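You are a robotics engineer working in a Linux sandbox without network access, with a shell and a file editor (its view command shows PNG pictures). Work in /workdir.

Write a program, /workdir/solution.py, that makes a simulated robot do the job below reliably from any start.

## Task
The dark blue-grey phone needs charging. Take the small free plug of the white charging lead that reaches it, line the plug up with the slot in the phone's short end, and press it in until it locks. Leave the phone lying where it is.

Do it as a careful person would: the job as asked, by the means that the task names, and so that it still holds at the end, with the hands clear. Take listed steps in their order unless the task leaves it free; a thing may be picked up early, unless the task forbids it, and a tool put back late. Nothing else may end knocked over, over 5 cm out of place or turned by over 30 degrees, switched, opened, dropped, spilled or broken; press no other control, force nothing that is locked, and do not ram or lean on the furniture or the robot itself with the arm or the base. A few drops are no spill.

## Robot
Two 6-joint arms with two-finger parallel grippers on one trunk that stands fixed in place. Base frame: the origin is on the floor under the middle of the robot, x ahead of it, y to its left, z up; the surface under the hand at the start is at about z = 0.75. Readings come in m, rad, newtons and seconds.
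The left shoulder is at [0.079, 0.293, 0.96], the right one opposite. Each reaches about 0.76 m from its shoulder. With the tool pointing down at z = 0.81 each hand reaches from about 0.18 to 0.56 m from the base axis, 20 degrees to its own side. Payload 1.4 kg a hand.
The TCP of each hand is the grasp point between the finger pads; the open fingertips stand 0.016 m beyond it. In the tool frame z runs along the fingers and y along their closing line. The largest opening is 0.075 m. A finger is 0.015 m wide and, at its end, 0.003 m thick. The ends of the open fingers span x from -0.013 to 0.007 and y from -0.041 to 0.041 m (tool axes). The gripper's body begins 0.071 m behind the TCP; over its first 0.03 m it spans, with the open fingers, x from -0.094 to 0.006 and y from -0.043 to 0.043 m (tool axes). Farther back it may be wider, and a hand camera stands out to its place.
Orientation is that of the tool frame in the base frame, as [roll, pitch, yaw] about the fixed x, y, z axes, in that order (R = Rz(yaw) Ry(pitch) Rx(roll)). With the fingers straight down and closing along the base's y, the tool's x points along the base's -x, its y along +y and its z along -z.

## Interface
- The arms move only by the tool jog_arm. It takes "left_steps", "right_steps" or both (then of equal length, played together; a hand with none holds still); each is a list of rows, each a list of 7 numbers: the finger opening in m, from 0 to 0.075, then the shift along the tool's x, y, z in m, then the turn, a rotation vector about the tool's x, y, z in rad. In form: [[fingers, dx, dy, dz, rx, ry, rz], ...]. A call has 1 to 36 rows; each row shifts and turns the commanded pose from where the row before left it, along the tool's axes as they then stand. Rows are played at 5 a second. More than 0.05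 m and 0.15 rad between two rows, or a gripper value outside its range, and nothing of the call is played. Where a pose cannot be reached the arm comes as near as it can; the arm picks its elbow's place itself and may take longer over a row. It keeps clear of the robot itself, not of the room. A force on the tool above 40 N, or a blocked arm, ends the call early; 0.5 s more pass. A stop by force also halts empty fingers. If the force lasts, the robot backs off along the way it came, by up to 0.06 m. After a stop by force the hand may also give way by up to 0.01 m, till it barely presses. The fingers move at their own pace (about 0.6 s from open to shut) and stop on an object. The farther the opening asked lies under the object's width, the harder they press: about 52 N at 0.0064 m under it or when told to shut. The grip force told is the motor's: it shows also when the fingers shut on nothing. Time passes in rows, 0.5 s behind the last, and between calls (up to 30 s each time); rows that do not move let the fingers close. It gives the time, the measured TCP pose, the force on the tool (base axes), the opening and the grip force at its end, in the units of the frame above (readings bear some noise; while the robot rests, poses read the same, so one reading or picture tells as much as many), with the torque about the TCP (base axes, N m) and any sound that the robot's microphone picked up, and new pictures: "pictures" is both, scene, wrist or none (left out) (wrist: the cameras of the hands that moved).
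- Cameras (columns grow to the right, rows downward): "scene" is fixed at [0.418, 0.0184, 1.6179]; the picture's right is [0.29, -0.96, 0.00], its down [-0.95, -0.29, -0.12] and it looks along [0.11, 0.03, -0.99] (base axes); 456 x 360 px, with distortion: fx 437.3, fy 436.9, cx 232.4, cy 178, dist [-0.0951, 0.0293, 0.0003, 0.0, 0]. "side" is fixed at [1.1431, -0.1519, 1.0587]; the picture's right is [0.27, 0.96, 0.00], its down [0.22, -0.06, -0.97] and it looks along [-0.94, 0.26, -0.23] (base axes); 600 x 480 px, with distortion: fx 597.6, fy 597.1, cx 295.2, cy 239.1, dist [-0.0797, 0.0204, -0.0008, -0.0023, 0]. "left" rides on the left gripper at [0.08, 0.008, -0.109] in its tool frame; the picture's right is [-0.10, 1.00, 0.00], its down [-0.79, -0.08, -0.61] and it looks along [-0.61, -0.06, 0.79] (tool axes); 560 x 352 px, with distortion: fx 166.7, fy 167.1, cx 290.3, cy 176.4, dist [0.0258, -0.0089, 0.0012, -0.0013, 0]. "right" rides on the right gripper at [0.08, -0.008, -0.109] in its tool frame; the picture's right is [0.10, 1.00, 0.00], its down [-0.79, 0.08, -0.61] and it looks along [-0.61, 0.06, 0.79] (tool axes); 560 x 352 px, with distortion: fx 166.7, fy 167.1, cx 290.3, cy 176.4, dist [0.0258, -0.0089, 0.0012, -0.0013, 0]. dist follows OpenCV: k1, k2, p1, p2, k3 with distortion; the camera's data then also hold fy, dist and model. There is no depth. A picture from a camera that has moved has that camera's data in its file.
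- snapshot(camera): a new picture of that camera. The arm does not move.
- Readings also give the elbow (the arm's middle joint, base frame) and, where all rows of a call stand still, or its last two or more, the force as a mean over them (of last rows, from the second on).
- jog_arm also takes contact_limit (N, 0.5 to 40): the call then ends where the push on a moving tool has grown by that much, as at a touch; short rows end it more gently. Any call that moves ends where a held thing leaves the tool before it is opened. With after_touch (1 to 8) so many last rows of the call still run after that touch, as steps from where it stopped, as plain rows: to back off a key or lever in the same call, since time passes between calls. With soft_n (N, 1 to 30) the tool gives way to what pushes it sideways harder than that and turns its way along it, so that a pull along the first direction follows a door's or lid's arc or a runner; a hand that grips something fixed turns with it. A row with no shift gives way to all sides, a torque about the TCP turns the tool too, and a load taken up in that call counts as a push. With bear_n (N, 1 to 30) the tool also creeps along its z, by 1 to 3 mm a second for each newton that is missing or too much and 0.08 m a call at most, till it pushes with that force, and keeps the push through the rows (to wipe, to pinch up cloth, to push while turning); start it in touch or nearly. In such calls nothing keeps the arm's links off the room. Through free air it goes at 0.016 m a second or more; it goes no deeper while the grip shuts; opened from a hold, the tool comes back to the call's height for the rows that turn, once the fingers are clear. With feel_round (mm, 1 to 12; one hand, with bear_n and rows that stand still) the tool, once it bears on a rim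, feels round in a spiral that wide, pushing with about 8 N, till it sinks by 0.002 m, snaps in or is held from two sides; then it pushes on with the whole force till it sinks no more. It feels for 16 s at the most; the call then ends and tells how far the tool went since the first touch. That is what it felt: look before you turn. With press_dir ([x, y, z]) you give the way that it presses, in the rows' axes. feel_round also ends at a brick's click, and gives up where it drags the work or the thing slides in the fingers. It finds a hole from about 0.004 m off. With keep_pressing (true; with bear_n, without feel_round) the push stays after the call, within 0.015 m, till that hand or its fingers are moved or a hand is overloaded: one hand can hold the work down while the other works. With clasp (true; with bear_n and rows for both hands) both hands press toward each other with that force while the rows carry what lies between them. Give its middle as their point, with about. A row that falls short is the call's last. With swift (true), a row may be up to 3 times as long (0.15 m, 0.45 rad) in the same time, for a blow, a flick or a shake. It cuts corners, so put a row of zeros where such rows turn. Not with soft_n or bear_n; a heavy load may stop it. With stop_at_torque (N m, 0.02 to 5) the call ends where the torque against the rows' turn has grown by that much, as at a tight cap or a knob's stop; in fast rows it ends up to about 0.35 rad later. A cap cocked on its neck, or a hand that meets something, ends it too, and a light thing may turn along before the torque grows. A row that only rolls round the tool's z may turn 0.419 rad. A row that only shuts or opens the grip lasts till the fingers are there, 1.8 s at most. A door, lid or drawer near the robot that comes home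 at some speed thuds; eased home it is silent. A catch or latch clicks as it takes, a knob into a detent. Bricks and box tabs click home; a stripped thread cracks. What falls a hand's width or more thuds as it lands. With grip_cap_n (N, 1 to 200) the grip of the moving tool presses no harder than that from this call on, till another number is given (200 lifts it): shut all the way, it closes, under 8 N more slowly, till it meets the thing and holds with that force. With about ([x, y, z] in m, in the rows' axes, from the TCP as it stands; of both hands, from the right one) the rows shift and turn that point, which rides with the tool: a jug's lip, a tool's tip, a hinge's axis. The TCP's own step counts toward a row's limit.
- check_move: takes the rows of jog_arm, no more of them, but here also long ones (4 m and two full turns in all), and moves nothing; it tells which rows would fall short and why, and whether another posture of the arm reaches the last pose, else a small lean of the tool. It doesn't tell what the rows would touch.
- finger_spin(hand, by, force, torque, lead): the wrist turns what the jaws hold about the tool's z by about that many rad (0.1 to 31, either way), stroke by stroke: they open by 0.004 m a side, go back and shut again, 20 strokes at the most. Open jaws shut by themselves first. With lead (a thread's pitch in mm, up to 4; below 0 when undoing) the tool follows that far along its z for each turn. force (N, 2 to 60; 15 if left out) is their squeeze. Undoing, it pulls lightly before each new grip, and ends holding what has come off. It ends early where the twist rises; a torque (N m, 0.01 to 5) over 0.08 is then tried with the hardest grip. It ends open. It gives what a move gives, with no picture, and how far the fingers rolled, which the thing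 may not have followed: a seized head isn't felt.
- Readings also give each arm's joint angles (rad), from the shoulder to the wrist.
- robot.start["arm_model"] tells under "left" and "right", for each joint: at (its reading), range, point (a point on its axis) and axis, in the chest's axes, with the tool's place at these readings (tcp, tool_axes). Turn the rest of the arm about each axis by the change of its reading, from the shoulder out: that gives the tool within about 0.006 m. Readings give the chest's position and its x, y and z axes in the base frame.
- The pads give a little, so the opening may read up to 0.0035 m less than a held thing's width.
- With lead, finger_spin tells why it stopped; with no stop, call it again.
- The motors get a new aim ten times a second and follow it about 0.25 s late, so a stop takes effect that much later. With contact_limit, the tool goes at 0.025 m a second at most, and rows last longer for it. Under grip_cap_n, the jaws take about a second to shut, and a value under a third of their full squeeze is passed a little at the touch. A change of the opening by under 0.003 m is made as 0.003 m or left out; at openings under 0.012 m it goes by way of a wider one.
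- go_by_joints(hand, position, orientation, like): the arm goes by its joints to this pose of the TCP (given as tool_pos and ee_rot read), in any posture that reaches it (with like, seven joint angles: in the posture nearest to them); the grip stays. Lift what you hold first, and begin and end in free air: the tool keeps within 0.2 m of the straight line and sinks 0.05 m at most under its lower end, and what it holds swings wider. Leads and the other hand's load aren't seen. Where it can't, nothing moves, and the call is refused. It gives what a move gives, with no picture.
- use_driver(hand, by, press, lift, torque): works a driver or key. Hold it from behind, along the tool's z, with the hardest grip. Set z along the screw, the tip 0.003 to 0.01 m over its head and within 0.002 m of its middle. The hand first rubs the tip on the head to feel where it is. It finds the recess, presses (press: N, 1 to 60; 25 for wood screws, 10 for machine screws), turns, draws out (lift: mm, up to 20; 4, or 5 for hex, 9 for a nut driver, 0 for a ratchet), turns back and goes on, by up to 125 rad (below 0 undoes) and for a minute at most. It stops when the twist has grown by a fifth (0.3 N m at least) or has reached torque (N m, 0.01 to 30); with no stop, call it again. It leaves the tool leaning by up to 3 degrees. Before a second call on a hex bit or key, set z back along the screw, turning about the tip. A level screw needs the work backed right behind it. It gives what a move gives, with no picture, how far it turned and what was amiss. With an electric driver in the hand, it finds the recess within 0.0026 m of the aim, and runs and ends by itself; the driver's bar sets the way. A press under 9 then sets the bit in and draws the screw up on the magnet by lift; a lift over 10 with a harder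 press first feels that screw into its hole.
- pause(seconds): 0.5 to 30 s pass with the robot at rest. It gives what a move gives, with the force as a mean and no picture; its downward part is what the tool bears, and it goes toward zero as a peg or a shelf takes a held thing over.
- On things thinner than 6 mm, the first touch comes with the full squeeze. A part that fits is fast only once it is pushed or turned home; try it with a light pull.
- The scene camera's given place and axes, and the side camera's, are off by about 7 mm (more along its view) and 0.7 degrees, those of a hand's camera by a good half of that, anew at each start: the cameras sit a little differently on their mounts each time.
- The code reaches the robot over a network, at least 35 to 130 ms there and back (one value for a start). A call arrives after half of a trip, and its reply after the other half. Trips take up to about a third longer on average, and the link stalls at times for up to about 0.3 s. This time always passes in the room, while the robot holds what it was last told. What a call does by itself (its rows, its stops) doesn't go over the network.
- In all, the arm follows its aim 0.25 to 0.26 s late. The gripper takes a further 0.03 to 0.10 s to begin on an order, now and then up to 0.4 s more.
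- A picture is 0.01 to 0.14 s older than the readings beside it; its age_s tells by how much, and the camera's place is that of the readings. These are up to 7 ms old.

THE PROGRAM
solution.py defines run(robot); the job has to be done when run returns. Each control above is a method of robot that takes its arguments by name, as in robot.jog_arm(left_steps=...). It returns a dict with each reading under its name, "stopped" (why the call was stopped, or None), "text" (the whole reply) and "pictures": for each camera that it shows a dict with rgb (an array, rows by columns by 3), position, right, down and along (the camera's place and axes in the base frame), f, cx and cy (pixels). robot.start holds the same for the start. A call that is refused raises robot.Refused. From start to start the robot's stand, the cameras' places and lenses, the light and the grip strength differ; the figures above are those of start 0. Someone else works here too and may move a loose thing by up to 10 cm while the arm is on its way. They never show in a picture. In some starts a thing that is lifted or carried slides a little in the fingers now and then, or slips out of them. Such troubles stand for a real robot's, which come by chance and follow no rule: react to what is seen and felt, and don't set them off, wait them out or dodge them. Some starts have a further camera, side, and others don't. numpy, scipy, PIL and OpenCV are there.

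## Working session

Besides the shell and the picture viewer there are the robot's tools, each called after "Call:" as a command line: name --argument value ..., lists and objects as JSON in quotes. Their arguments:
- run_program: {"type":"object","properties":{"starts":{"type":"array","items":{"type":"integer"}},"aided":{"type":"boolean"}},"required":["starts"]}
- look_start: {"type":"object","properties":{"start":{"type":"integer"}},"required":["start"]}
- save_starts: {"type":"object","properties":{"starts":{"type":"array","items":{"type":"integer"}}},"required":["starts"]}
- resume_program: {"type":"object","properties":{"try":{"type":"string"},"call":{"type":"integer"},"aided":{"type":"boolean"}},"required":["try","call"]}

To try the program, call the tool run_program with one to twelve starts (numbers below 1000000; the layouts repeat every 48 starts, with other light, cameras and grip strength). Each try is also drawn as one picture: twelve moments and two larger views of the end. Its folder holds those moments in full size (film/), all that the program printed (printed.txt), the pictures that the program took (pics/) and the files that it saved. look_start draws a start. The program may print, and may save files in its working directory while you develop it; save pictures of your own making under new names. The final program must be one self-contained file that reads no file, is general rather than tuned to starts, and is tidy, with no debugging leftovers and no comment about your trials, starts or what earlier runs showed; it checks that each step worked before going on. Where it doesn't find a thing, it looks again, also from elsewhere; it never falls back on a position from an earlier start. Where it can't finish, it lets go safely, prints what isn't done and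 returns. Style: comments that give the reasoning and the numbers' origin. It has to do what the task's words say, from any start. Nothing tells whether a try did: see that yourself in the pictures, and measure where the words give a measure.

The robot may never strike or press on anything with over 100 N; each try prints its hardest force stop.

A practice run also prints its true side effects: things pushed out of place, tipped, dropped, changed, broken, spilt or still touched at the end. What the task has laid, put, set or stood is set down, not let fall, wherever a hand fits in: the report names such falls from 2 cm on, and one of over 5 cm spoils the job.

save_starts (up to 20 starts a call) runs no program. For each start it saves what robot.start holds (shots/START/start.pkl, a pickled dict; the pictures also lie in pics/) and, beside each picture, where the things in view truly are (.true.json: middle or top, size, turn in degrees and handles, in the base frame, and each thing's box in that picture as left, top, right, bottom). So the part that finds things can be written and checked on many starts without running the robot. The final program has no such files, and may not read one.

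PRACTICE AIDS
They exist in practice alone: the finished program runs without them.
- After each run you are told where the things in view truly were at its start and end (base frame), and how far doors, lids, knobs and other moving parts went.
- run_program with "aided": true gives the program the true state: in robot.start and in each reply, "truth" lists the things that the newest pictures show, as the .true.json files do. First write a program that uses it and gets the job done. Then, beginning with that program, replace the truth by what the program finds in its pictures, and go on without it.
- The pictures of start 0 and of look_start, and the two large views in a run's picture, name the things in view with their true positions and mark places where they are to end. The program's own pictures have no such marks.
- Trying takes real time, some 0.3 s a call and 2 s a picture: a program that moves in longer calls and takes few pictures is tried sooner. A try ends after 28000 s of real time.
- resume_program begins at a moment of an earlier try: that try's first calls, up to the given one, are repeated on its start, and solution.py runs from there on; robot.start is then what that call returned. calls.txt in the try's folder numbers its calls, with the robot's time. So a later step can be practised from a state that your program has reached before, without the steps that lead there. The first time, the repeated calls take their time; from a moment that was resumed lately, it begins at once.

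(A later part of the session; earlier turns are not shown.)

```bash
cd /workdir; cat src/10_head.py src/30_world.py src/40_arm.py
```

```text
"""Plug the white charging lead into the phone.

The plug is picked up by its body, handed over by way of the table if only the
other arm can reach it, and brought to the phone's slot. One hand holds the
phone by its sides while the other feels the tip into the slot and presses it
home. The arms' readings are off by far more than the slot allows, so each hand
finds its true place from the phone's outline in its own camera.

Units are m, rad, N and s, except that angles of set poses are in degrees.
"""
import cv2
import numpy as np
from numpy.linalg import inv, norm
from scipy.spatial.transform import Rotation

TABLE = 0.75
UP = np.array([0.0, 0.0, 1.0])
HANDS = ("left", "right")

# Sizes as measured in the pictures. The phone's x axis runs from the slot to
# the camera end; the plug's x axis runs from the lead to the metal tip. Both
# frames lie on the table, under the middle of the thing.
PHONE_LENGTH, PHONE_WIDTH, PHONE_HEIGHT = 0.1466, 0.072, 0.0085
SLOT = np.array([-0.073, 0.0, 0.0042])
PLUG_TIP = np.array([0.0165, 0.0, 0.0032])
PLUG_WIDTH = 0.012
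METAL_LENGTH = 0.0065

# The corner of the fingertips that is lowest when the tool leans, in the tool
# frame. A hand's pose in this program is that of the tool, moved to this point.
FINGERTIP = np.array([0.005, 0.0, 0.016])
WIDE_OPEN = 0.075


# ---------------------------------------------------------------- geometry

def turn(vector):
    return cv2.Rodrigues(np.asarray(vector, float))[0]


def pose(position=(0, 0, 0), axes=np.eye(3)):
    matrix = np.eye(4)
    matrix[:3, :3], matrix[:3, 3] = axes, position
    return matrix


def nudge(change):
    """The pose for a shift and a rotation vector, given as six numbers."""
    return pose(change[:3], turn(change[3:]))


def difference(goal, now):
    """The shift and the rotation vector from one pose to another, in base axes."""
    rotation = Rotation.from_matrix(goal[:3, :3] @ now[:3, :3].T)
    return np.r_[goal[:3, 3] - now[:3, 3], rotation.as_rotvec()]


def moved(start, change):
    """The inverse of difference(): a pose shifted and turned in base axes."""
    return pose(start[:3, 3] + change[:3], turn(change[3:]) @ start[:3, :3])


def carry(frame, points):
    return np.asarray(points) @ frame[:3, :3].T + frame[:3, 3]


def hand_pose(frame, place, lean, heading=0.0):
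    """Fingertips at a place in a frame, pointing down and along its x axis.

    The lean from straight down puts the camera behind and below the fingers,
    where it sees the table ahead. The fingers close along the frame's y axis.
    """
    axes = Rotation.from_euler("yz", [-lean, heading], degrees=True).as_matrix()
    return frame @ pose(place, axes @ np.diag([-1.0, 1.0, -1.0]))


# ---------------------------------------------------------------- what is where

class World:
    """A Kalman estimate of the things' places and of the robot's own errors.

    Its state holds the error of each arm's reading (an offset at each joint and
    a shift), the error of the scene camera's mount, the phone's x, y and
    heading, and the plug's x, y, heading and pitch.
    """

    PARTS = {"left": slice(0, 9), "right": slice(9, 18), "scene": slice(18, 24),
             "phone": slice(24, 27), "plug": slice(27, 31)}
    # For the arms, the stated 2 to 6 degrees lie mostly in the wrist; for the scene
    # camera, its stated errors; for the things, the coarseness of the search.
    ARM_DOUBT = np.array([0.012, 0.012, 0.015, 0.04, 0.04, 0.06, 0.007, 0.007, 0.007])
    DOUBT = {"left": ARM_DOUBT, "right": ARM_DOUBT, "scene": np.repeat([0.007, 0.012], 3),
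             "phone": np.array([0.003, 0.003, 0.04]), "plug": np.array([0.002, 0.002, 0.12, 0.04])}

    def __init__(self):
        self.state = np.zeros(31)
        self.covariance = np.diag(np.concatenate([self.DOUBT[part] for part in self.PARTS]) ** 2)
        self.plug_floor = TABLE
        self.mounts, self.last_look = {}, {}

    def doubt(self, part, spread):
        """Allow that a part of the state has changed by about this much."""
        where = self.PARTS[part]
        self.covariance[where, where] += np.diag(np.square(spread))

    def restart(self, part, values):
        where = self.PARTS[part]
        self.state[where] = values
        self.covariance[where, :] = self.covariance[:, where] = 0
        self.doubt(part, self.DOUBT[part])

    def part(self, name, state=None):
        return (self.state if state is None else state)[self.PARTS[name]]

    def frame(self, thing, state=None):
        values = self.part(thing, state)
        floor, pitch = (self.plug_floor, values[3]) if thing == "plug" else (TABLE, 0.0)
        # The lead can tip the plug's nose up, about the rear edge of its body.
        place = [*values[:2], floor + 0.008 * abs(pitch)]
        return pose(place, turn(values[2] * UP) @ turn([0, -pitch, 0]))

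    def level_frame(self, thing):
        """A thing's frame without its pitch, on the table."""
        x, y, heading = self.part(thing)[:3]
        return pose([x, y, TABLE], turn(heading * UP))

    def plug_depth(self):
        """How far the plug's tip is inside the slot; minus infinity unless it is lined up with it."""
        plug = inv(self.frame("phone")) @ self.frame("plug")
        depth, aside, _ = carry(plug, PLUG_TIP) - SLOT
        lined_up = abs(aside) < 0.006 and plug[0, 0] > np.cos(np.radians(20))
        return depth if lined_up and depth < 2 * METAL_LENGTH else -np.inf

    def truly(self, arm, state=None):
        """Where an arm's hand is, by its newest reading."""
        error = self.part(arm.hand, state)
        return pose(error[6:]) @ arm.forward(arm.joints + error[:6])[0]

    def match(self, view, thing, camera_of, least):
        """Take in one thing's outline, if enough of it fits."""
        if thing == "phone":
            outline = phone_outline
        else:
            outline = plug_body_outline if self.plug_depth() > -0.003 else plug_outline
        # The coarse search is random and can lock on a wrong edge: take the best of four.
        fits = [fit_outline(view, outline, lambda state: inv(self.frame(thing, state)) @ camera_of(state),
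                            self.state, self.covariance, seed) for seed in range(4)]
        state, covariance, share = max(fits, key=lambda fit: fit[2])
        if share >= least:
            self.state, self.covariance = state, (covariance + covariance.T) / 2
        return share >= least

    def scene_camera(self, view, state=None):
        return view.pose @ nudge(self.part("scene", state))

    def place_from_above(self, view, thing, values):
        """Start a thing's estimate where the scene camera's search found it."""
        self.restart(thing, values)
        # What that camera shows is off by the camera's own error: tie the two together.
        point = self.frame(thing)[:3, 3]
        seen = carry(inv(self.scene_camera(view)), point)
        tie = np.eye(len(self.state))
        for k in range(len(self.state))[self.PARTS["scene"]]:
            camera = self.scene_camera(view, self.state + 1e-4 * np.eye(len(tie))[k])
            ray = camera[:3, :3] @ seen
            shifted = camera[:3, 3] + ray * (point[2] - camera[2, 3]) / ray[2]
            tie[self.PARTS[thing], k][:2] = (shifted - point)[:2] / 1e-4
        self.covariance = tie @ self.covariance @ tie.T
        return self.match(view, thing, lambda state: self.scene_camera(view, state), 0.5)

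    def survey_phone(self, view):
        """Find the phone anew in a scene picture."""
        # The whole outline scores about 0.9; parts of the robot reach 0.7.
        score, place = find_phone(view, self.scene_camera(view))
        if score < 0.72 or not self.place_from_above(view, "phone", place):
            return False
        lead = camera_end_lead(view, inv(self.frame("phone")) @ self.scene_camera(view))
        if lead < 0:
            self.part("phone")[2] += np.pi
        return abs(lead) > 0.06

    def survey_plug(self, view):
        """Find the plug anew in a scene picture."""
        score, place = find_plug(view, self.scene_camera(view))
        on_phone = np.abs(carry(inv(self.frame("phone")), [*place[:2], TABLE])[:2])
        on_phone = np.all(on_phone < [PHONE_LENGTH / 2 - 0.003, PHONE_WIDTH / 2])
        self.plug_floor = TABLE + PHONE_HEIGHT * on_phone
        # The plug scores about 0.8; bends and crossings of the lead reach 0.55.
        return score > 0.6 and self.place_from_above(view, "plug", [*place, 0.03])

    def calibrate(self, arm, view):
        """Find how a hand's camera really sits, from its wide open fingers."""
        stated = inv(arm.reading) @ view.pose
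        change, _, share = fit_outline(view, finger_outline, lambda x: stated @ nudge(x),
                                       np.zeros(6), np.diag(np.repeat([0.004, 0.006], 3) ** 2))
        if share > 0.7:
            self.mounts[arm.hand] = stated @ nudge(change)
        return share > 0.7

    def see(self, arm, view, thing):
        """Take in a hand's picture. Returns whether the thing is where it was expected."""
        # Play in the gears changes the reading's error by some 2 mm with any move,
        # and by more as the posture changes.
        step = difference(arm.reading, self.last_look.get(arm.hand, arm.reading))
        way = norm(step[:3]) + 0.1 * norm(step[3:])
        self.doubt(arm.hand, min(0.15 + 1.5 * way, 0.45) * self.ARM_DOUBT)
        self.last_look[arm.hand] = arm.reading
        mount = self.mounts[arm.hand]
        view.hide_gripper(mount, arm.opening)

        def camera_of(state):
            return self.truly(arm, state) @ mount

        # The phone's long outline tells best where the hand is, so it always comes first.
        found = self.match(view, "phone", camera_of, 0.6)
        return found if thing == "phone" else self.match(view, thing, camera_of, 0.6)

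# ---------------------------------------------------------------- the arms

class Setback(Exception):
    """A step did not work; the job can be taken up again from a fresh look."""


class Arm:
    """One arm's kinematics, its newest reading, and what it was last told."""

    SHOULDER, ELBOW = 1, 2
    # N m per rad that the joints yield, and the rad by which friction holds each
    # back from its command; both measured by pressing on the table.
    STIFFNESS = np.array([80.0, 80, 80, 10, 10, 10])
    STICTION = np.array([0.004, 0.013, 0.005, 0.005, 0.006, 0.004])
    # The arm is straight at an elbow angle of 0.25. Below the first of these angles the
    # joints' friction reads as 40 N; below the second the arm is slow to come to rest.
    LEAST_ELBOW, EASY_ELBOW = 0.47, 0.9
    ELBOW_UP = np.array([0, 0.9, 1.4, 0.6, 1.3, 0])
    # In the IK, a radian counts as much as this many metres.
    WEIGHTS = np.repeat([1, 0.08], 3)

    def __init__(self, hand, start):
        self.hand = hand
        model = start["arm_model"][hand]
        axes = Rotation.from_matrix(np.transpose(start["chest axes"])).as_matrix()
        chest = pose(start["chest position"], axes)
        self.real_joints = norm(model["axis"], axis=1) > 0.5
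        self.zero, self.limits, points, directions = (
            np.array(model[key], float)[self.real_joints] for key in ("at", "range", "point", "axis"))
        self.limits += [0.05, -0.05]
        self.limits[self.ELBOW, 0] = self.LEAST_ELBOW
        self.points = carry(chest, points)
        self.directions = directions @ axes.T / norm(directions, axis=1)[:, None]
        tool_axes = Rotation.from_matrix(np.transpose(model["tool_axes"])).as_matrix()
        self.zero_pose = chest @ pose(model["tcp"], tool_axes) @ pose(FINGERTIP)
        self.read(start)
        self.told, self.told_opening = self.joints, WIDE_OPEN

    def read(self, reply):
        axes = Rotation.from_euler("xyz", reply[self.hand + "_ee_rot"]).as_matrix()
        self.reading = pose(reply[self.hand + "_tool_pos"], axes) @ pose(FINGERTIP)
        self.opening = reply[self.hand + "_width"]
        # The pose is read more finely than the joints, so solve them from it.
        coarse = np.array(reply[self.hand + "_joint angles"])[self.real_joints]
        self.joints = self.inverse(self.reading, coarse, (coarse - 0.03, coarse + 0.03))

    def forward(self, joints):
        """The hand's pose at these joint angles, and its Jacobian."""
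        link, points, directions = np.eye(4), [], []
        for point, direction, angle in zip(self.points, self.directions, joints - self.zero):
            points.append(carry(link, point))
            directions.append(link[:3, :3] @ direction)
            rotation = turn(direction * angle)
            link = link @ pose(point - rotation @ point, rotation)
        hand = link @ self.zero_pose
        return hand, np.c_[np.cross(directions, hand[:3, 3] - points), directions].T

    def inverse(self, goal, joints, bounds=None, offsets=0.0):
        """The joint readings within bounds that come nearest to a pose, given their offsets."""
        low, high = self.limits.T if bounds is None else bounds
        for _ in range(50):
            joints = np.clip(joints, low, high)
            hand, jacobian = self.forward(joints + offsets)
            miss, jacobian = difference(goal, hand) * self.WEIGHTS, jacobian * self.WEIGHTS[:, None]
            for _ in range(2):
                step = np.linalg.solve(jacobian.T @ jacobian + 1e-5 * np.eye(6), jacobian.T @ miss)
                stuck = ((joints <= low) & (step < 0)) | ((joints >= high) & (step > 0))
                if not stuck.any():
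                    break
                jacobian[:, stuck] = 0
            joints = joints + step / max(1, np.abs(step).max() / 0.2)
            if np.abs(step).max() < 2e-5:
                break
        return np.clip(joints, low, high)

    def farther(self, goal, by):
        outward = (goal[:3, 3] - self.points[0]) * [1, 1, 0]
        return pose(by * outward / norm(outward)) @ goal

    def shortfall(self, goal):
        """By how much the arm would miss a pose, were it 15 mm farther from the shoulder."""
        goal = self.farther(goal, 0.015)
        reached = self.forward(self.inverse(goal, self.ELBOW_UP))[0]
        return norm(difference(goal, reached) * self.WEIGHTS)

    def eased(self, goal):
        """A pose drawn in towards the shoulder until the elbow is well bent."""
        for _ in range(16):
            if self.inverse(goal, self.ELBOW_UP)[self.ELBOW] < self.EASY_ELBOW:
                goal = self.farther(goal, -0.005)
        return goal

    def overcoming(self, step):
        """How far the command must lead the joints for them to make this step against friction."""
        lead = np.clip(self.told - self.joints, -self.STICTION - 0.012, self.STICTION + 0.012)
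        way = np.sign(step)
        return np.where(np.abs(step) > 0.003, way * np.maximum(way * lead, self.STICTION), lead)

    def rows_to(self, joints, count):
        """Rows for jog_arm that take the command evenly to these joint angles."""
        joints = np.clip(joints, *self.limits.T)
        tools = [self.forward(between)[0] @ pose(-FINGERTIP)
                 for between in np.linspace(self.told, joints, count + 1)]
        self.told = joints
        return [[self.told_opening, *difference(inv(before) @ after, np.eye(4)).tolist()]
                for before, after in zip(tools, tools[1:])]

    def rows_needed(self, joints):
        step = difference(self.forward(joints)[0], self.forward(self.told)[0])
        # A row may go 0.05 m and 0.15 rad; the tool's path is curved, so leave room.
        return int(max(norm(step[:3]) / 0.042, norm(step[3:]) / 0.13)) + 1


class Body:
    """Moves both hands by their true poses, as the world estimate gives them."""

    ROW_TIME, MOST_ROWS = 0.2, 36

    def __init__(self, robot, world):
        self.robot, self.world = robot, world
        self.arms = {hand: Arm(hand, robot.start) for hand in HANDS}
        self.heard_snap = False

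    def where(self, hand):
        return self.world.truly(self.arms[hand])

    def joints_for(self, hand, goal, bounds=None, near=None):
        arm, error = self.arms[hand], self.world.part(hand)
        near = arm.joints if near is None else near
        return arm.inverse(pose(-error[6:]) @ goal, near, bounds, error[:6])

    def yielding(self, hand, joints, force, at=None):
        """How far the command must lead the joints to press with a force at a point.

        Commanding a pose beyond the obstacle would bend the soft wrist; leading
        each joint by its own share leaves the hand's direction as it is.
        """
        error = self.world.part(hand)
        fingertips, jacobian = self.arms[hand].forward(joints + error[:6])
        lever = np.zeros(3) if at is None else at - error[6:] - fingertips[:3, 3]
        return jacobian.T @ np.r_[force, np.cross(lever, force)] / Arm.STIFFNESS

    def read(self, reply):
        for arm in self.arms.values():
            arm.read(reply)
        self.heard_snap |= "snap" in str(reply.get("heard"))

    def play(self, paths, rest=True):
        """Send lists of joint commands, one list for each hand. A stop is a setback."""
        # Near full stretch the elbow swings far for a small step and needs time to come to rest.
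        if rest and any(path[-1][Arm.ELBOW] < Arm.EASY_ELBOW for path in paths.values()):
            paths = {hand: [*path, *3 * [path[-1]]] for hand, path in paths.items()}
        rows = {hand: [] for hand in paths}
        for targets in zip(*paths.values()):
            count = max(self.arms[hand].rows_needed(joints) for hand, joints in zip(paths, targets))
            for hand, joints in zip(paths, targets):
                rows[hand] += self.arms[hand].rows_to(joints, count)
        for first in range(0, max(map(len, rows.values())), self.MOST_ROWS):
            try:
                reply = self.robot.jog_arm(**{hand + "_steps": rows[hand][first:first + self.MOST_ROWS]
                                              for hand in rows})
            except self.robot.Refused as refusal:
                reply = dict(self.robot.pause(seconds=0.5), stopped=f"refused: {refusal}")
            self.read(reply)
            if reply["stopped"]:
                # After a stop the robot goes on from where it is, not from its command.
                for hand in rows:
                    self.arms[hand].told = self.arms[hand].joints
                raise Setback(reply["stopped"])

    def travel(self, goals, speed=0.15):
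        """Take hands to their goals in straight lines."""
        ways = {hand: difference(goal, self.where(hand)) for hand, goal in goals.items()}
        longest = max(max(norm(way[:3]), 0.25 * norm(way[3:])) for way in ways.values())
        shares = np.linspace(0, 1, int(longest / speed / self.ROW_TIME) + 2)[1:]
        paths = {hand: [] for hand in goals}
        for hand, way in ways.items():
            arm = self.arms[hand]
            start, joints = self.where(hand), arm.joints
            for share in shares:
                before = joints
                joints = self.joints_for(hand, moved(start, share * way), near=before)
                paths[hand].append(joints + arm.overcoming((joints - before) * len(shares)))
        self.play(paths)

    def settle(self, hand, goal, within, tries=6):
        """Work a hand onto a pose against the joints' friction.

        within is the allowed miss along the fingers' heading, across it, and in height.
        """
        arm = self.arms[hand]
        across = goal[:3, 1]
        axes = np.array([np.cross(across, UP), across, UP])
        for _ in range(tries):
            miss = difference(goal, self.where(hand))
            if np.all(np.abs(axes @ miss[:3]) < within) and norm(miss[3:]) < 0.02:
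                return
            step = self.joints_for(hand, goal) - arm.joints
            if abs(step[Arm.SHOULDER]) < 0.008:
                # The shoulder sticks and then jumps by some mm: leave small steps to the others.
                bounds = arm.limits.T.copy()
                bounds[:, Arm.SHOULDER] = arm.joints[Arm.SHOULDER]
                step = self.joints_for(hand, goal, bounds) - arm.joints
            # What a joint has not made good stays in its lead, so the misses add up till it moves.
            self.play({hand: [arm.joints + 0.8 * step + arm.overcoming(step)]})

    def touch_down(self, hand, goal):
        """Lower a hand from just above the table until it rests there.

        Returns how far above the goal that is, which is the estimate's error in height.
        """
        arm = self.arms[hand]
        joints = self.joints_for(hand, pose(-0.002 * UP) @ goal)
        lead = arm.overcoming(joints - arm.joints) + self.yielding(hand, joints, -0.7 * UP)
        # About 1.5 cm/s: a faster touch on the hard table jolts the arm into a force stop.
        self.play({hand: np.linspace(arm.told, joints + lead, 8)[1:]})
        return self.where(hand)[2, 3] - goal[2, 3]

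    def relax(self, hand):
        """Stop pressing, and stay."""
        arm = self.arms[hand]
        self.play({hand: np.linspace(arm.told, arm.joints, 2 * arm.rows_needed(arm.joints))[1:]})

    def set_fingers(self, hand, opening):
        arm = self.arms[hand]
        arm.told_opening = opening
        self.play({hand: [arm.told] * 4})
        return arm.opening

    def view(self, camera):
        return View(self.robot.snapshot(camera=camera)["pictures"][camera])

    def look(self, hand, thing):
        """Correct the estimate with a hand's picture of a thing."""
        arm = self.arms[hand]
        for _ in range(2):
            # Hand and camera creep on for up to a second after the readings have come to rest.
            self.read(self.robot.pause(seconds=1.0))
            view = self.view(hand)
            if hand in self.world.mounts or self.world.calibrate(arm, view):
                if self.world.see(arm, view, thing):
                    return
            self.world.doubt(hand, World.ARM_DOUBT)
        raise Setback(f"the {hand} camera does not show the {thing} where it was")
```

```bash
cd /workdir; cat src/20_vision.py; cat dev/debug.py; cat dev/x1.py; cat dev/pr.sh dev/tr.sh; cat dev/sum.py
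```

```text
# ---------------------------------------------------------------- pictures

class View:
    """One picture with its lens, and a mask of where the fingers hide nothing."""

    def __init__(self, picture):
        self.lens = picture
        self.rgb = picture["rgb"].astype(np.float32) + 4
        self.pose = pose(picture["position"], np.array(
            [picture["right"], picture["down"], picture["along"]]).T)
        self.clear = np.zeros(self.rgb.shape[:2], np.float32)
        self.clear[3:-3, 3:-3] = 1

    def project(self, camera, points):
        """Pixels of points, for a camera pose given in the points' frame."""
        seen = carry(inv(camera), points)
        depth = np.maximum(seen[..., 2], 0.005)
        # The lens polynomial folds back far outside the picture: cap its input.
        x, y = (np.clip(seen[..., k] / depth, -2.2, 2.2) for k in (0, 1))
        r = np.minimum(x * x + y * y, 4)
        lens = self.lens
        k1, k2, p1, p2, k3 = lens.get("dist", np.zeros(5))
        radial = 1 + k1 * r + k2 * r ** 2 + k3 * r ** 3
        column = x * radial + 2 * p1 * x * y + p2 * (r + 2 * x * x)
        row = y * radial + p1 * (r + 2 * y * y) + 2 * p2 * x * y
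        return np.stack([lens["f"] * column + lens["cx"],
                         lens.get("fy", lens["f"]) * row + lens["cy"]], -1)

    def hide_gripper(self, mount, opening):
        hidden = np.zeros(self.clear.shape, np.uint8)
        finger = np.r_[[(0.006, 0.03, -0.076)], FINGER_EDGE, [(-0.045, 0, -0.046)]]
        for side in (1, -1):
            corners = self.project(mount, (finger + [0, opening / 2, 0]) * [1, side, 1])
            cv2.fillPoly(hidden, [corners.round().astype(np.int32)], 1)
        # Below the fingertips the picture shows the gripper and the far room.
        hidden[int(self.project(mount, np.zeros(3))[1]) + 50:] = 1
        self.clear *= 1 - cv2.dilate(hidden, np.ones((7, 7), np.uint8))


def sample(image, pixels):
    flat = np.asarray(pixels, np.float32).reshape(-1, pixels.shape[-2], 2)
    values = cv2.remap(image, flat, None, cv2.INTER_LINEAR, borderMode=cv2.BORDER_REPLICATE)
    return values.reshape(*pixels.shape[:-1], -1)


def light_and_warmth(rgb):
    """Log brightness and log red over blue: their steps don't depend on the light."""
    log = np.log(rgb + 8)
    return np.dstack([log.mean(2), log[..., 0] - log[..., 2]])


def phone_corners():
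    """Points on the phone's rounded corners, at the heights where its rim bends."""
    radius, points = 0.0105, []
    for inset, height in ((0.0006, 0.0002), (0, 0.0014), (0, 0.0065), (0.002, PHONE_HEIGHT)):
        for quarter, signs in enumerate(((1, 1), (-1, 1), (-1, -1), (1, -1))):
            centre = (np.array([PHONE_LENGTH, PHONE_WIDTH]) / 2 - radius) * signs
            for angle in np.radians(np.linspace(0, 90, 6) + 90 * quarter):
                rim = centre + (radius - inset) * np.array([np.cos(angle), np.sin(angle)])
                points.append([*rim, height])
    return np.array(points)


PHONE_CORNERS = phone_corners()
# One half of the plug's outline from above or behind: sleeve, body, metal tip.
PLUG_EDGE = np.array([(-15, 2.9, 3.2), (-8.2, 3.1, 3.2), (-8, 5.8, 3.2), (9.6, 6, 3.8),
                      (10, 4.2, 5.2), (16.2, 4.1, 4), (16.5, 0, 4.4)]) / 1000
# The outline of one finger as its camera sees it, from the fingertip point,
# with y counted from the finger's pad.
FINGER_EDGE = np.array([(1, 7.2, -25.9), (1, 5.3, -15.3), (1, 3.4, -4.9), (1, 2.8, -1.8),
                        (1, 1.7, -0.7), (0.4, 0.2, -1), (-3.6, 0, -0.8), (-8.9, 0, -0.8),
                        (-11.8, 0, -2.9), (-16.5, 0, -8.4), (-23, 0, -15.8)]) / 1000

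# What an edge looks like from inside to outside: brighter, darker, or any step.
DARK_THING, BRIGHT_THING, ANY_STEP = 1, -1, 0


def stations(view, camera, line, spacing):
    """Points every few pixels along a 3D line, with its normals in the picture."""
    pixels = view.project(camera, line)
    points, normals = [], []
    for start, end, step in zip(line[:-1], line[1:], np.diff(pixels, axis=0)):
        length = norm(step)
        count = int(np.clip(round(length / spacing), length > 0.8, 40))
        points += [start + (end - start) * (k + 0.5) / count for k in range(count)]
        normals += [(step[1] / length, -step[0] / length) for _ in range(count)]
    return np.reshape(points, (-1, 3)), np.reshape(normals, (-1, 2))


def phone_outline(view, camera):
    pixels = view.project(camera, PHONE_CORNERS).astype(np.float32)
    hull = cv2.convexHull(pixels, returnPoints=False)[:, 0]
    points, normals = stations(view, camera, PHONE_CORNERS[np.r_[hull, hull[0]]], 3)
    # The glossy back can mirror the room at a flat angle; the sides are always dark.
    return points, normals, np.where(points[:, 2] < 0.005, DARK_THING, ANY_STEP)


def plug_outline(view, camera):
    line = np.r_[PLUG_EDGE, PLUG_EDGE[-2::-1] * [1, -1, 1]]
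    points, normals = stations(view, camera, line, 1)
    return points, normals, np.full(len(points), BRIGHT_THING)


def plug_body_outline(view, camera):
    """The plug without its metal tip, which may be hidden in the slot."""
    points, normals, kind = plug_outline(view, camera)
    body = points[:, 0] < PLUG_TIP[0] - METAL_LENGTH
    return points[body], normals[body], kind[body]


def finger_outline(view, camera):
    edge = FINGER_EDGE + [0, WIDE_OPEN / 2, 0]
    halves = [stations(view, camera, line, 2) for line in (edge[::-1], edge * [1, -1, 1])]
    points, normals = (np.vstack(part) for part in zip(*halves))
    return points, normals, np.full(len(points), DARK_THING)


def edge_strength(light, warmth, kind):
    """How well outward steps in light and warmth suit an edge. The wood is warm."""
    return np.select([kind == DARK_THING, kind == BRIGHT_THING],
                     [light + warmth, -light], np.maximum(0.7 * np.abs(light) + 2 * warmth, 0))


def fit_outline(view, outline, camera_of, state, covariance, seed=0):
    """Correct a state so that a thing's outline falls on the picture's edges.

    camera_of(state) is the camera's pose in the thing's frame. Returns the new
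    state, its covariance, and the share of the outline that lies on an edge.
    """
    # Only six directions of the state move the picture: work in those, scaled
    # so that the prior is a unit Gaussian.
    root = np.linalg.cholesky(covariance)
    effect = [difference(camera_of(state + 0.01 * way), camera_of(state)) for way in root.T]
    basis = root @ np.linalg.svd(effect)[0][:, :6]
    unit, guess = np.eye(6), np.zeros(6)

    def linearised():
        camera = camera_of(state + basis @ guess)
        points, normals, kind = outline(view, camera)
        pixels = view.project(camera, points)
        slopes = [(view.project(camera_of(state + basis @ (guess + 0.01 * way)), points)
                   - pixels) / 0.01 for way in unit]
        return pixels, normals, kind, np.stack(slopes, -1)

    # Coarse: random trials on ever less blurred pictures, each round drawn
    # closer about the best of the round before.
    random = np.random.default_rng(seed)
    features, spread = light_and_warmth(view.rgb), 1.3 ** 2 * unit
    for blur, count in ((3, 4000), (2.2, 1500), (1.5, 1000)):
        pixels, normals, kind, slopes = linearised()
        if len(pixels) < 10:
            return state, covariance, 0.0
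        down, right = np.gradient(cv2.GaussianBlur(features, (0, 0), blur), axis=(0, 1))
        steps = np.dstack([right, down]) * 2.5 * blur * view.clear[..., None]
        trials = random.multivariate_normal(np.zeros(6), spread, count)
        trials[0] = 0
        met = sample(steps, pixels + np.einsum("man,kn->kma", slopes, trials))
        outward = met[..., :2] * normals[:, :1] + met[..., 2:] * normals[:, 1:]
        score = np.tanh(edge_strength(outward[..., 0], outward[..., 1], kind) / 0.35).mean(1)
        guess = guess + trials[np.argmax(score - 0.004 * ((guess + trials) ** 2).sum(1))]
        spread = inv(unit + np.einsum("man,mak->nk", slopes, slopes)
                     / len(pixels) / (0.8 * blur) ** 2)

    # Fine: find the edge along each normal to a fraction of a pixel, and solve
    # with weights that drop the parts hidden by the lead or by the other hand.
    pixel_noise = 0.7
    for reach in (4, 3, 2, 1.5, 1.5):
        pixels, normals, kind, slopes = linearised()
        along = np.arange(-reach - 1, reach + 1.01, 0.25)
        rays = pixels[:, None] + normals[:, None] * along[:, None]
        sideways = (normals[:, ::-1] * [1, -1])[:, None]
        profile = np.mean([sample(view.rgb, rays + k * sideways) for k in (-1, 0, 1)], 0)
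        profile /= profile.mean(1, keepdims=True) + 8
        step, along = profile[:, 8:] - profile[:, :-8], along[4:-4]
        strength = edge_strength(step.mean(2), step[..., 0] - step[..., 2], kind[:, None])
        peak = strength.max(1)
        near_peak = np.abs(along - along[strength.argmax(1)][:, None]) < 1.1
        crest = np.maximum(strength - 0.7 * peak[:, None], 0) * near_peak
        offset = crest @ along / (crest.sum(1) + 1e-9)
        visible = sample(view.clear, pixels)[:, 0] > 0.9
        trust = np.clip((peak - 0.04) / 0.15, 0, 1) * visible
        design, change = np.einsum("ma,man->mn", normals, slopes), np.zeros(6)
        for cutoff in reach * np.array([1.2, 1.05, 0.9, 0.75]):
            residual = offset - design @ change
            weight = trust * np.maximum(1 - (residual / cutoff) ** 2, 0) ** 2 / pixel_noise ** 2
            information = unit + design.T @ (design * weight[:, None])
            change = np.linalg.solve(information, design.T @ (weight * offset) - guess)
        guess = guess + change
    on_edge = (trust > 0.25) & (np.abs(residual) < 0.8)
    return (state + basis @ guess, covariance - basis @ (unit - inv(information)) @ basis.T,
            on_edge.sum() / max(visible.sum(), len(pixels) / 2))


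def grid(xs, ys, height):
    return np.stack([*np.meshgrid(xs, ys, indexing="ij"), np.full((len(xs), len(ys)), height)], -1)


def search_table(view, camera, cell, prepare, pattern, headings):
    """The place (x, y, heading) where a pattern best matches the table from above.

    prepare(rgb) gives the layers to match; pattern(along, across, heading) gives
    one kernel for each. The area is all that the arms can reach, and more.
    """
    xs, ys = np.arange(0.27, 0.85, cell), np.arange(-0.40, 0.40, cell)
    pixels = view.project(camera, grid(xs, ys, TABLE + 0.005))
    in_view = sample(view.clear, pixels)[..., 0]
    layers = [layer * in_view for layer in prepare(sample(view.rgb, pixels))]
    x, y = np.meshgrid(*2 * [np.arange(-45, 46) * cell], indexing="ij")
    best = (-np.inf, None)
    for heading in headings:
        cos, sin = np.cos(heading), np.sin(heading)
        kernels = pattern(x * cos + y * sin, y * cos - x * sin, heading)
        score = sum(cv2.filter2D(layer, -1, kernel.astype(np.float32))
                    for layer, kernel in zip(layers, kernels))
        # Leave out the border, where the pattern is cut off.
        rim = round(0.03 / cell)
        _, top, _, (j, i) = cv2.minMaxLoc(score[rim:-rim, rim:-rim])
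        if top > best[0]:
            best = (top, np.array([xs[rim + i], ys[rim + j], heading]))
    return best


def find_phone(view, camera):
    """The rectangle of the phone's size that is darker and bluer than all round it."""
    def outward_steps(rgb):
        blend = cv2.GaussianBlur(light_and_warmth(rgb) @ np.float32([0.3, 1]), (0, 0), 1.5)
        steps = np.gradient(blend)
        # Capped, so that a whole faint outline beats a strong partial one.
        return steps / np.hypot(np.hypot(*steps), 0.02)

    def rim(along, across, heading):
        past_end, past_side = np.abs(along) - PHONE_LENGTH / 2, np.abs(across) - PHONE_WIDTH / 2
        # Ends and sides count equally, so that two long edges alone don't win.
        ends = ((np.abs(past_end) < 0.002) & (past_side < -0.006)) * np.sign(along)
        sides = ((np.abs(past_side) < 0.002) & (past_end < -0.006)) * np.sign(across)
        ends, sides = ends / np.abs(ends).sum() / 2, sides / np.abs(sides).sum() / 2
        cos, sin = np.cos(heading), np.sin(heading)
        return ends * cos - sides * sin, ends * sin + sides * cos

    return search_table(view, camera, 0.002, outward_steps, rim, np.radians(np.arange(0, 180, 4)))


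def camera_end_lead(view, camera):
    """How much more the phone's +x end shows the dark camera block than its -x end."""
    def block(sign):
        patch = grid(sign * np.arange(0.040, 0.068, 0.001), np.arange(-0.030, 0.031, 0.001), PHONE_HEIGHT)
        light = light_and_warmth(sample(view.rgb, view.project(camera, patch)))[..., 0]
        # The block covers about a quarter of the patch. Only dark counts: the
        # white lead may cross either end.
        return np.percentile(light, 55) - np.percentile(light, 8)
    return block(1) - block(-1)


def find_plug(view, camera):
    """The white blob of the plug's size with the lead on one end and none on the other."""
    def whiteness(rgb):
        light = np.log(rgb.min(2) + 8)
        # Anything over 3 cm wide is ground, and so is all that is no brighter than the wood.
        ground = cv2.morphologyEx(cv2.GaussianBlur(light, (0, 0), 1.5), cv2.MORPH_OPEN,
                                  np.ones((31, 31), np.uint8))
        return [np.tanh(np.maximum(light - np.maximum(ground, np.median(light)), 0) / 0.7)]

    def shape(along, across, heading):
        def box(back, front, half_width):
            return (along > back) & (along < front) & (np.abs(across) < half_width)

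        def mean(area):
            return area / area.sum()

        flanks = box(-0.007, 0.009, 0.0055) & ~box(-1, 1, 0.002)
        sleeve = box(-0.019, -0.009, 0.002)
        beside = box(-0.015, 0.016, 0.012) & ~box(-0.010, 0.018, 0.008) & ~box(-1, 0, 0.0055)
        ahead = box(0.019, 0.026, 0.008)
        return [0.8 * mean(flanks) + 0.2 * mean(sleeve) - 0.8 * mean(beside) - 0.4 * mean(ahead)]

    return search_table(view, camera, 0.001, whiteness, shape, np.radians(np.arange(0, 360, 10)))




# ================= dev only: logging =================
import pickle, functools, traceback
LOG=[]; TXT=[]; CUR={'job':None,'T':{},'n':0}
def say(*a): TXT.append(' '.join(str(x) for x in a))
def f1(v,k=1e3): return '['+' '.join(f'{x*k:.1f}' for x in v)+']'
def truth_line():
    T=CUR['T']; a,p=T.get('phone lead plug'),T.get('phone')
    if not a or not p: return ''
    P=pose([*p['centre'][:2],TABLE],turn(np.radians(p['yaw']+270)*UP))
    y,t=np.radians(a['yaw']+90),np.radians(a['tilt']-90); tip=np.array(a['centre'])+.0165*np.array([np.cos(y)*np.cos(t),np.sin(y)*np.cos(t),np.sin(t)])
    return f"T tip {f1(carry(inv(P),tip)-SLOT)} y{(a['yaw']-p['yaw'])%360-180:.0f} p{a['tilt']-90:.0f} ph {f1(p['centre'])} {p['yaw']%360-180:.0f} {p.get('tilt')}"
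class Spy:
    def __init__(s,r): s.r=r; s.start=r.start; s.Refused=r.Refused; s.up(r.start)
    def up(s,r):
        for t in r.get('truth',[]): CUR['T'][t['name']]=t
    def __getattr__(s,name):
        def call(**k):
            r=getattr(s.r,name)(**k); s.up(r); CUR['n']+=1; job=CUR['job']
            LOG.append((name,k,dict(r,T=dict(CUR['T']),state=job and job.world.state.copy())))
            if name=='jog_arm':
                o=[]
                for h in HANDS:
                    if h+'_steps' in k:
                        a=job.body.arms[h]; a.read(r); W=inv(job.phone)@job.body.where(h); e=Rotation.from_matrix(W[:3,:3]@np.diag([-1.,1,-1])).as_euler('yxz',degrees=True)
                        o.append(f"{h[0]}{len(k[h+'_steps'])} {f1(W[:3,3])} l{-e[0]:.1f} r{e[1]:.1f} h{e[2]:.1f} lead {(1e3*(a.told-a.joints)).round().astype(int)} d{norm(a.forward(a.told)[0][:3,3]-a.reading[:3,3])*1e3:.0f} q3 {a.joints[2]:.2f} F{r[h+'_wrist_force']} w{a.opening*1e3:.1f}".replace(', ',' '))
                if job.carrier and job.tip_in_hand is not None: o.append('tip '+f1(job.tip_now()))
                say(f"  {CUR['n']:3} t{r['t']:.0f}",*o,truth_line(),*[l for l in r['text'].split('\n') if not l.startswith(('left_','right_','chest','t:','left joints','right joints','stops so'))])
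            else: say(f"  {CUR['n']:3}",name,k)
            return r
        return call
def traced(cls,name,show=False,keep=False):
    f=getattr(cls,name)
    @functools.wraps(f)
    def g(self,*a,**k):
        say(name,*[str(x).replace('np.float64','') for x in a if isinstance(x,(str,tuple))])
        if keep:
            j=CUR['job']; r,j.body.robot=j.body.robot,None
            pickle.dump((j,CUR['n'],CUR['T']),open(f"ck_{CUR['n']:03}_{name}.pkl",'wb')) if False else open(f"ck_{CUR['n']:03}_{name}.pkl",'wb').write(freeze(j)); j.body.robot=r
        r=f(self,*a,**k)
        if show: say('     ->',r)
        return r
    setattr(cls,name,g)
def freeze(j):
    d=lambda o,skip=():{k:v for k,v in vars(o).items() if k not in skip}
    return pickle.dumps((d(j,('world','body')),d(j.world),{h:d(a) for h,a in j.body.arms.items()},CUR['n'],CUR['T']))
def thaw(robot,blob):
    j=Job(robot); a,w,arms,CUR['n'],T=pickle.loads(blob); vars(j).update(a); vars(j.world).update(w); CUR['T']={**T,**CUR['T']}
    for h in arms: vars(j.body.arms[h]).update(arms[h]); j.body.arms[h].read(robot.start)
    return j
for n in [n for n,v in vars(Job).items() if callable(v) and not n.startswith('_') and not n.endswith(('_pose','tip_at','tip_now','check_grip','holding','find'))]:
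    traced(Job,n,keep=n in('hold_phone','feel_into_slot','press_home','grip_plug','carry_plug'))
traced(Body,'settle'); traced(Job,'seated',True); traced(Body,'touch_down')
_fit=fit_outline
BEST=[]
def fit_outline(view,outline,cam_of,x,C,seed=0):
    r0=_fit(view,outline,cam_of,x,C,seed)
    if seed==0: BEST.clear()
    BEST.append(r0)
    if len(x)>6 and seed<3: return r0
    r=max(BEST,key=lambda f:f[2])
    say('      fit',outline.__name__,f'{r[2]:.2f}',f'{min(b[2] for b in BEST):.2f}',f"depth {CUR['job'].world.plug_depth()*1e3:.1f}",*([' '.join(h[0].upper()+f1((e:=difference(CUR['job'].world.truly(a,r[0]),a.reading))[:3])+f1(e[3:],57.3) for h,a in CUR['job'].body.arms.items())+f" ph {f1(r[0][24:26])} {r[0][26]*57.3:.1f} plug {f1(r[0][27:29])}{f1(r[0][29:],57.3)}"] if len(x)>6 else [f1(r[0])])); return r0
_init=Job.__init__
def init(self,robot): _init(self,robot); CUR['job']=self
Job.__init__=init
_run=run
def run(robot):
    try:
        if 'RESUME' in globals(): experiment(thaw(Spy(robot),RESUME))
        else: _run(Spy(robot))
    except Exception: say(traceback.format_exc()); print(traceback.format_exc()[-600:])
    finally:
        open('trace.txt','w').write('\n'.join(TXT)+'\n'); pickle.dump(LOG,open('log.pkl','wb'))
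def experiment(job):
    say('press_home')
    try:
        job.press((6, 0, 2, (12,0,0)))
        for f in (13,15,16,17,18,19,20):
            if not job.body.heard_snap: job.press((4, 0, 5, (f,0,0)),(4,1,2,(f,0,0)),(4, 0, -2, (f,0,0)),(4,-1,2,(f,0,0)))
    except Setback as e: say(e)
#!/bin/bash
# pr.sh RUN_start : the lines of the final pushes, shortened
awk '/^press_home/{f=1} /^(let_go|survey)/{f=0} f' /workdir/runs/$1/trace.txt | grep -E "^ +[0-9]+ t" | sed -E 's/lead \[[^]]*\] //g; s/q3 [0-9.]* //g; s/ 754.0//; s/ 90$//; s/ l[0-9]+ \[[^]]*\] l[0-9.]+ r[-0-9.]+ h[-0-9.]+ (d[0-9]+) (F\[[^]]*\]) w[0-9.]+/ L \1 \2/; s/stopped in row/STOP/' | cut -c1-${2:-230}
#!/bin/bash
# tr.sh RUN_start FROM TO : short lines
awk -v a=$2 -v b=$3 '/^ +[0-9]+ /{n=$1} n>=a && n<=b' /workdir/runs/$1/trace.txt | grep -vE "^(raise_hand|settle|touch_down|press |seated)| pause | snapshot " | sed -E 's/lead \[[^]]*\] //g; s/q3 [0-9.]* //g; s/ 754.0//; s/ 90$//; s/ l[0-9]+ \[[^]]*\] l[0-9.]+ r[-0-9.]+ h[-0-9.]+ (d[0-9]+) (F\[[^]]*\]) w[0-9.]+ r/ L \2 r/; s/stopped in row/STOP/' | cut -c1-${4:-200}
import sys,glob,re,os
def steps(d):
    out=[];cur=None
    for l in open(d+'/trace.txt'):
        if not l.startswith(' '): out.append([l.strip(),[]])
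        elif out: out[-1][1].append(l.rstrip())
    return out
def tip(l):
    m=re.search(r'T tip \[(.*?)\] (y\S+) (p\S+)',l); e=re.search(r' tip \[(.*?)\] T',l)
    return (f"({m[1]} {m[2]} {m[3]})" if m else '')+(f"e({e[1]})" if e and '-e' in sys.argv else '')
for d in sorted(glob.glob(f'/workdir/runs/{sys.argv[1]}*'),key=lambda d:int(d.split('start')[1])):
    txt=open(d+'/trace.txt').read(); S=steps(d)
    fits=re.findall(r'fit (\w\w)\w+ (\d\.\d\d)',txt); low=[a+b for a,b in fits if float(b)<.8]
    st=re.findall(r'^ +(\d+) t.*?(stopped in row \d+ \((\w+) hand\): .{22}|would meet the other arm|out of reach)',txt,re.M)
    pr=[]; 
    for i,(n,ls) in enumerate(S):
        ls=[l for l in ls if re.match(r' +\d+ t',l)]
        if n.startswith('press (') and ls: pr.append(ls[-1].split()[0]+tip(ls[-1])+('SNAP' if 'snap' in ls[-1] else ''))
    n=re.findall(r'^ +(\d+) t(\d+)',txt,re.M)[-1]
    print(os.path.basename(d),n,'HO' if 'lay_plug' in txt else '','SNAP' if 'heard: snap' in txt else 'no snap',open(d+'/printed.txt').read().strip().replace('\n',' / ')[:400],'| low',*low,'| stops',*[f"{a}:{b[15:]}" for a,b,c in st])
    if '-p' in sys.argv: print('     ',*pr)
```

```bash
cd /workdir; ls runs | tail -30; python3 dev/sum.py 038 -p; cat dev/entry.py
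```

```text
029_start2
029_start3
029_start5
029_start6
029_start7
029_start8
030_start2
031_start0
031_start1
031_start3
031_start6
031_start7
031_start8
032_start7
033_start12
033_start7
034_start6
034_start7
034_start8
035_start7
036_start8
037_start8
038_start0
038_start11
038_start2
038_start5
038_start7
038_start8
039_start5
040_start5
038_start0 ('74', '135') HO SNAP Plugged in. | low | stops
      57(-0.8 -4.9 -1.4 y-10 p-4) 58(0.2 -4.9 0.1 y-10 p1) 59(1.2 -1.9 -0.2 y-10 p0) 60(0.2 -0.9 -0.2 y-10 p0) 61(0.2 -1.1 -0.2 y-11 p0) 62(0.5 -0.6 0.2 y-2 p-2) 63(1.5 -1.3 -0.5 y-1 p-1) 64(6.5 0.0 0.1 y0 p1)SNAP 65(6.5 -1.3 -0.2 y-1 p0)
038_start2 ('80', '147') HO SNAP Setback: stopped in row 11 (right hand): the arm was blocked; the commanded pose is now the measured one / Plugged in. | low | stops 65:11 (right hand): the arm was blocked; t
      56(-0.8 -3.6 -2.1 y-11 p-3) 57(0.2 -2.6 0.4 y-11 p2) 58(0.2 -0.6 -0.2 y-11 p0) 59(0.2 0.4 0.1 y-11 p1) 60(0.2 0.4 -0.2 y-11 p0) 61(0.5 -0.0 0.5 y-2 p-1) 62(1.5 0.2 -0.2 y-1 p0) 63(2.5 0.2 0.1 y-1 p1) 64(3.5 -0.1 0.4 y-2 p2) 65(6.4 0.0 -0.6 y0 p-5)SNAP
038_start5 ('226', '385') HO SNAP Setback: stopped in row 13 (right hand): the arm was blocked; the commanded pose is now the measured one / Setback: stopped in row 13 (right hand): the arm was blocked; the commanded pose is now the measured one / Setback: stopped in row 13 (right hand): the arm was blocked; the commanded pose is now the measured one / Setback: stopped in row 13 (right hand): the arm was blocked; the commanded pos | low | stops 70:13 (right hand): the arm was blocked; t 132:13 (right hand): the arm was blocked; t 174:13 (right hand): the arm was blocked; t 211:13 (right hand): the arm was blocked; t
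      63(-0.8 -5.9 -1.8 y-10 p-2) 64(-0.8 -4.9 0.4 y-10 p2) 65(0.2 -1.9 0.4 y-10 p2) 66(0.2 -0.9 0.1 y-10 p1) 67(0.2 -0.9 0.1 y-10 p1) 68(1.5 0.0 -0.2 y0 p0) 69(1.5 0.0 0.1 y0 p1) 70(2.5 -1.0 -0.2 y0 p0) 132(3.4 -0.6 -0.2 y-2 p0) 174(2.4 -1.0 -0.2 y0 p0) 211(6.4 0.3 0.2 y0 p-2)SNAP
038_start7 ('117', '191') HO SNAP Setback: stopped in row 13 (right hand): the arm was blocked; the commanded pose is now the measured one / Plugged in. | low | stops 62:13 (right hand): the arm was blocked; t
      55(-0.7 -2.0 -0.5 y-9 p-1) 56(0.2 -2.3 0.7 y-10 p3) 57(0.3 -0.3 0.4 y-10 p2) 58(1.3 -1.6 0.4 y-9 p2) 59(0.3 -0.3 0.4 y-10 p2) 60(0.5 -0.7 -0.2 y1 p0) 61(1.5 0.5 0.4 y0 p2) 62(2.5 0.8 -0.2 y1 p0) 104(3.5 -0.2 0.4 y1 p2) 105(3.5 -0.8 0.7 y-1 p3) 106(6.5 -0.8 -0.2 y-1 p0)SNAP 107(5.5 -0.8 0.4 y-1 p2)
038_start8 ('127', '203')  SNAP Setback: the plug has not locked / Plugged in. | low | stops
      37(-0.9 -5.6 -0.2 y-11 p0) 38(-1.0 -4.8 1.2 y-12 p5) 39(0.2 -1.6 0.4 y-11 p2) 40(0.1 -1.9 0.7 y-12 p3) 41(0.1 -1.9 0.7 y-12 p3) 42(-0.5 -1.3 0.1 y-3 p1) 43(-0.5 -1.0 0.4 y-2 p2) 44(-0.5 -2.3 0.4 y-1 p2) 45(-0.6 -2.6 1.2 y-2 p5) 46(-0.5 -2.6 0.5 y-2 p-1) 47(-0.6 -2.0 1.2 y0 p5) 48(-0.5 -2.0 -0.5 y0 p-1) 49(-0.7 -0.9 1.5 y-5 p6) 50(0.5 -2.2 0.5 y-4 p-1) 51(-0.6 -2.4 1.2 y2 p5) 52(-0.5 -2.4 0.5 y2 p-1) 53(0.3 -1.4 1.5 y-7 p6) 54(-0.6 -2.7 0.5 y-6 p-1) 55(-0.6 -2.3 1.2 y-1 p5) 56(-0.5 -2.3 0.5 y-1 p-1) 57(0.4 -2.9 1.2 y-3 p5) 58(0.5 -1.9 0.5 y-3 p-1) 59(-0.5 -1.3 0.1 y-3 p1) 108(-0.9 -4.7 -2.1 y-10 p-3) 109(0.1 -4.8 0.4 y-10 p2) 110(0.2 -1.0 0.1 y-11 p1) 111(0.2 -0.0 0.1 y-11 p1) 112(1.2 -0.1 0.1 y-11 p1) 113(1.4 -0.5 -0.5 y-2 p-1) 114(1.4 -0.2 0.1 y-1 p1) 115(2.4 -0.2 0.1 y-1 p1) 116(3.4 -0.3 0.7 y-1 p3) 117(6.5 0.6 -0.1 y-1 p-3)SNAP 118(6.4 -0.4 0.2 y-1 p-2)
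038_start11 ('53', '86')  SNAP Plugged in. | low | stops
      34(-0.8 -7.9 -1.2 y-10 p0) 35(-0.8 -7.9 1.2 y-10 p5) 36(0.2 -4.9 0.4 y-10 p2) 37(0.2 -2.9 0.7 y-10 p3) 38(1.2 0.1 0.7 y-10 p3) 39(1.5 -0.3 0.1 y-1 p1) 40(1.5 0.0 0.4 y0 p2) 41(1.5 0.0 0.7 y0 p3) 42(1.5 0.0 1.0 y0 p4) 43(6.5 0.0 -0.2 y0 p0)SNAP 44(5.5 -0.3 -0.2 y-1 p0)
# est vs truth of the tip at: look, first contact, end of slide, after un-yaw
import sys,glob,re
for pat in sys.argv[1:]:
  for d in sorted(glob.glob(f'/workdir/runs/{pat}*'),key=lambda d:int(d.split('start')[1])):
    for part in open(d+'/trace.txt').read().split('\nfeel_into_slot')[1:]:
        part=re.split(r'\n(?:press_home|let_go)',part)[0]; pre,*pr=part.split('\npress ')
        def g(t,k):
            m=re.findall(r' tip \[(.*?)\] T tip \[(.*?)\] (y\S+) (p\S+)',t)
            if not m: return None
            m=m[k]; e=list(map(float,m[0].split())); T=list(map(float,m[1].split())); return e,T,m[2],m[3]
        a=g(pre,0); b=g(pre,-1)
        if not a: continue
        f=lambda v:' '.join(f'{x:4.1f}' for x in v)
        print(d.split('/')[-1].replace('_start',' '),len(re.findall(r'\n +\d+ t',pre)),'T-est',f([t-e for t,e in zip(a[1],a[0])]),a[2],a[3],'| contact est y',b[0][1],'T',f(b[1]),b[3],'|',*[f"({f(x[1])} {x[2]}{x[3]})" for x in [g(p,-1) for p in pr[1:2]+pr[-3:]] if x])
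```

```bash
cd /workdir; grep -n -E "^(feel_into_slot|press_home|survey|grip_plug|hold_phone)" runs/038*start8/trace.txt; ls runs/038*start8
```

```text
2:survey
25:grip_plug right
37:hold_phone
55:feel_into_slot
84:press_home
131:survey
154:grip_plug right
167:hold_phone
188:feel_into_slot
217:press_home
236:survey
calls.txt
ck_008_grip_plug.pkl
ck_012_carry_plug.pkl
ck_014_hold_phone.pkl
ck_026_feel_into_slot.pkl
ck_043_press_home.pkl
ck_074_grip_plug.pkl
ck_078_carry_plug.pkl
ck_081_hold_phone.pkl
ck_097_feel_into_slot.pkl
ck_114_press_home.pkl
film
film.png
log.pkl
pics
printed.txt
solution.py
trace.txt
```

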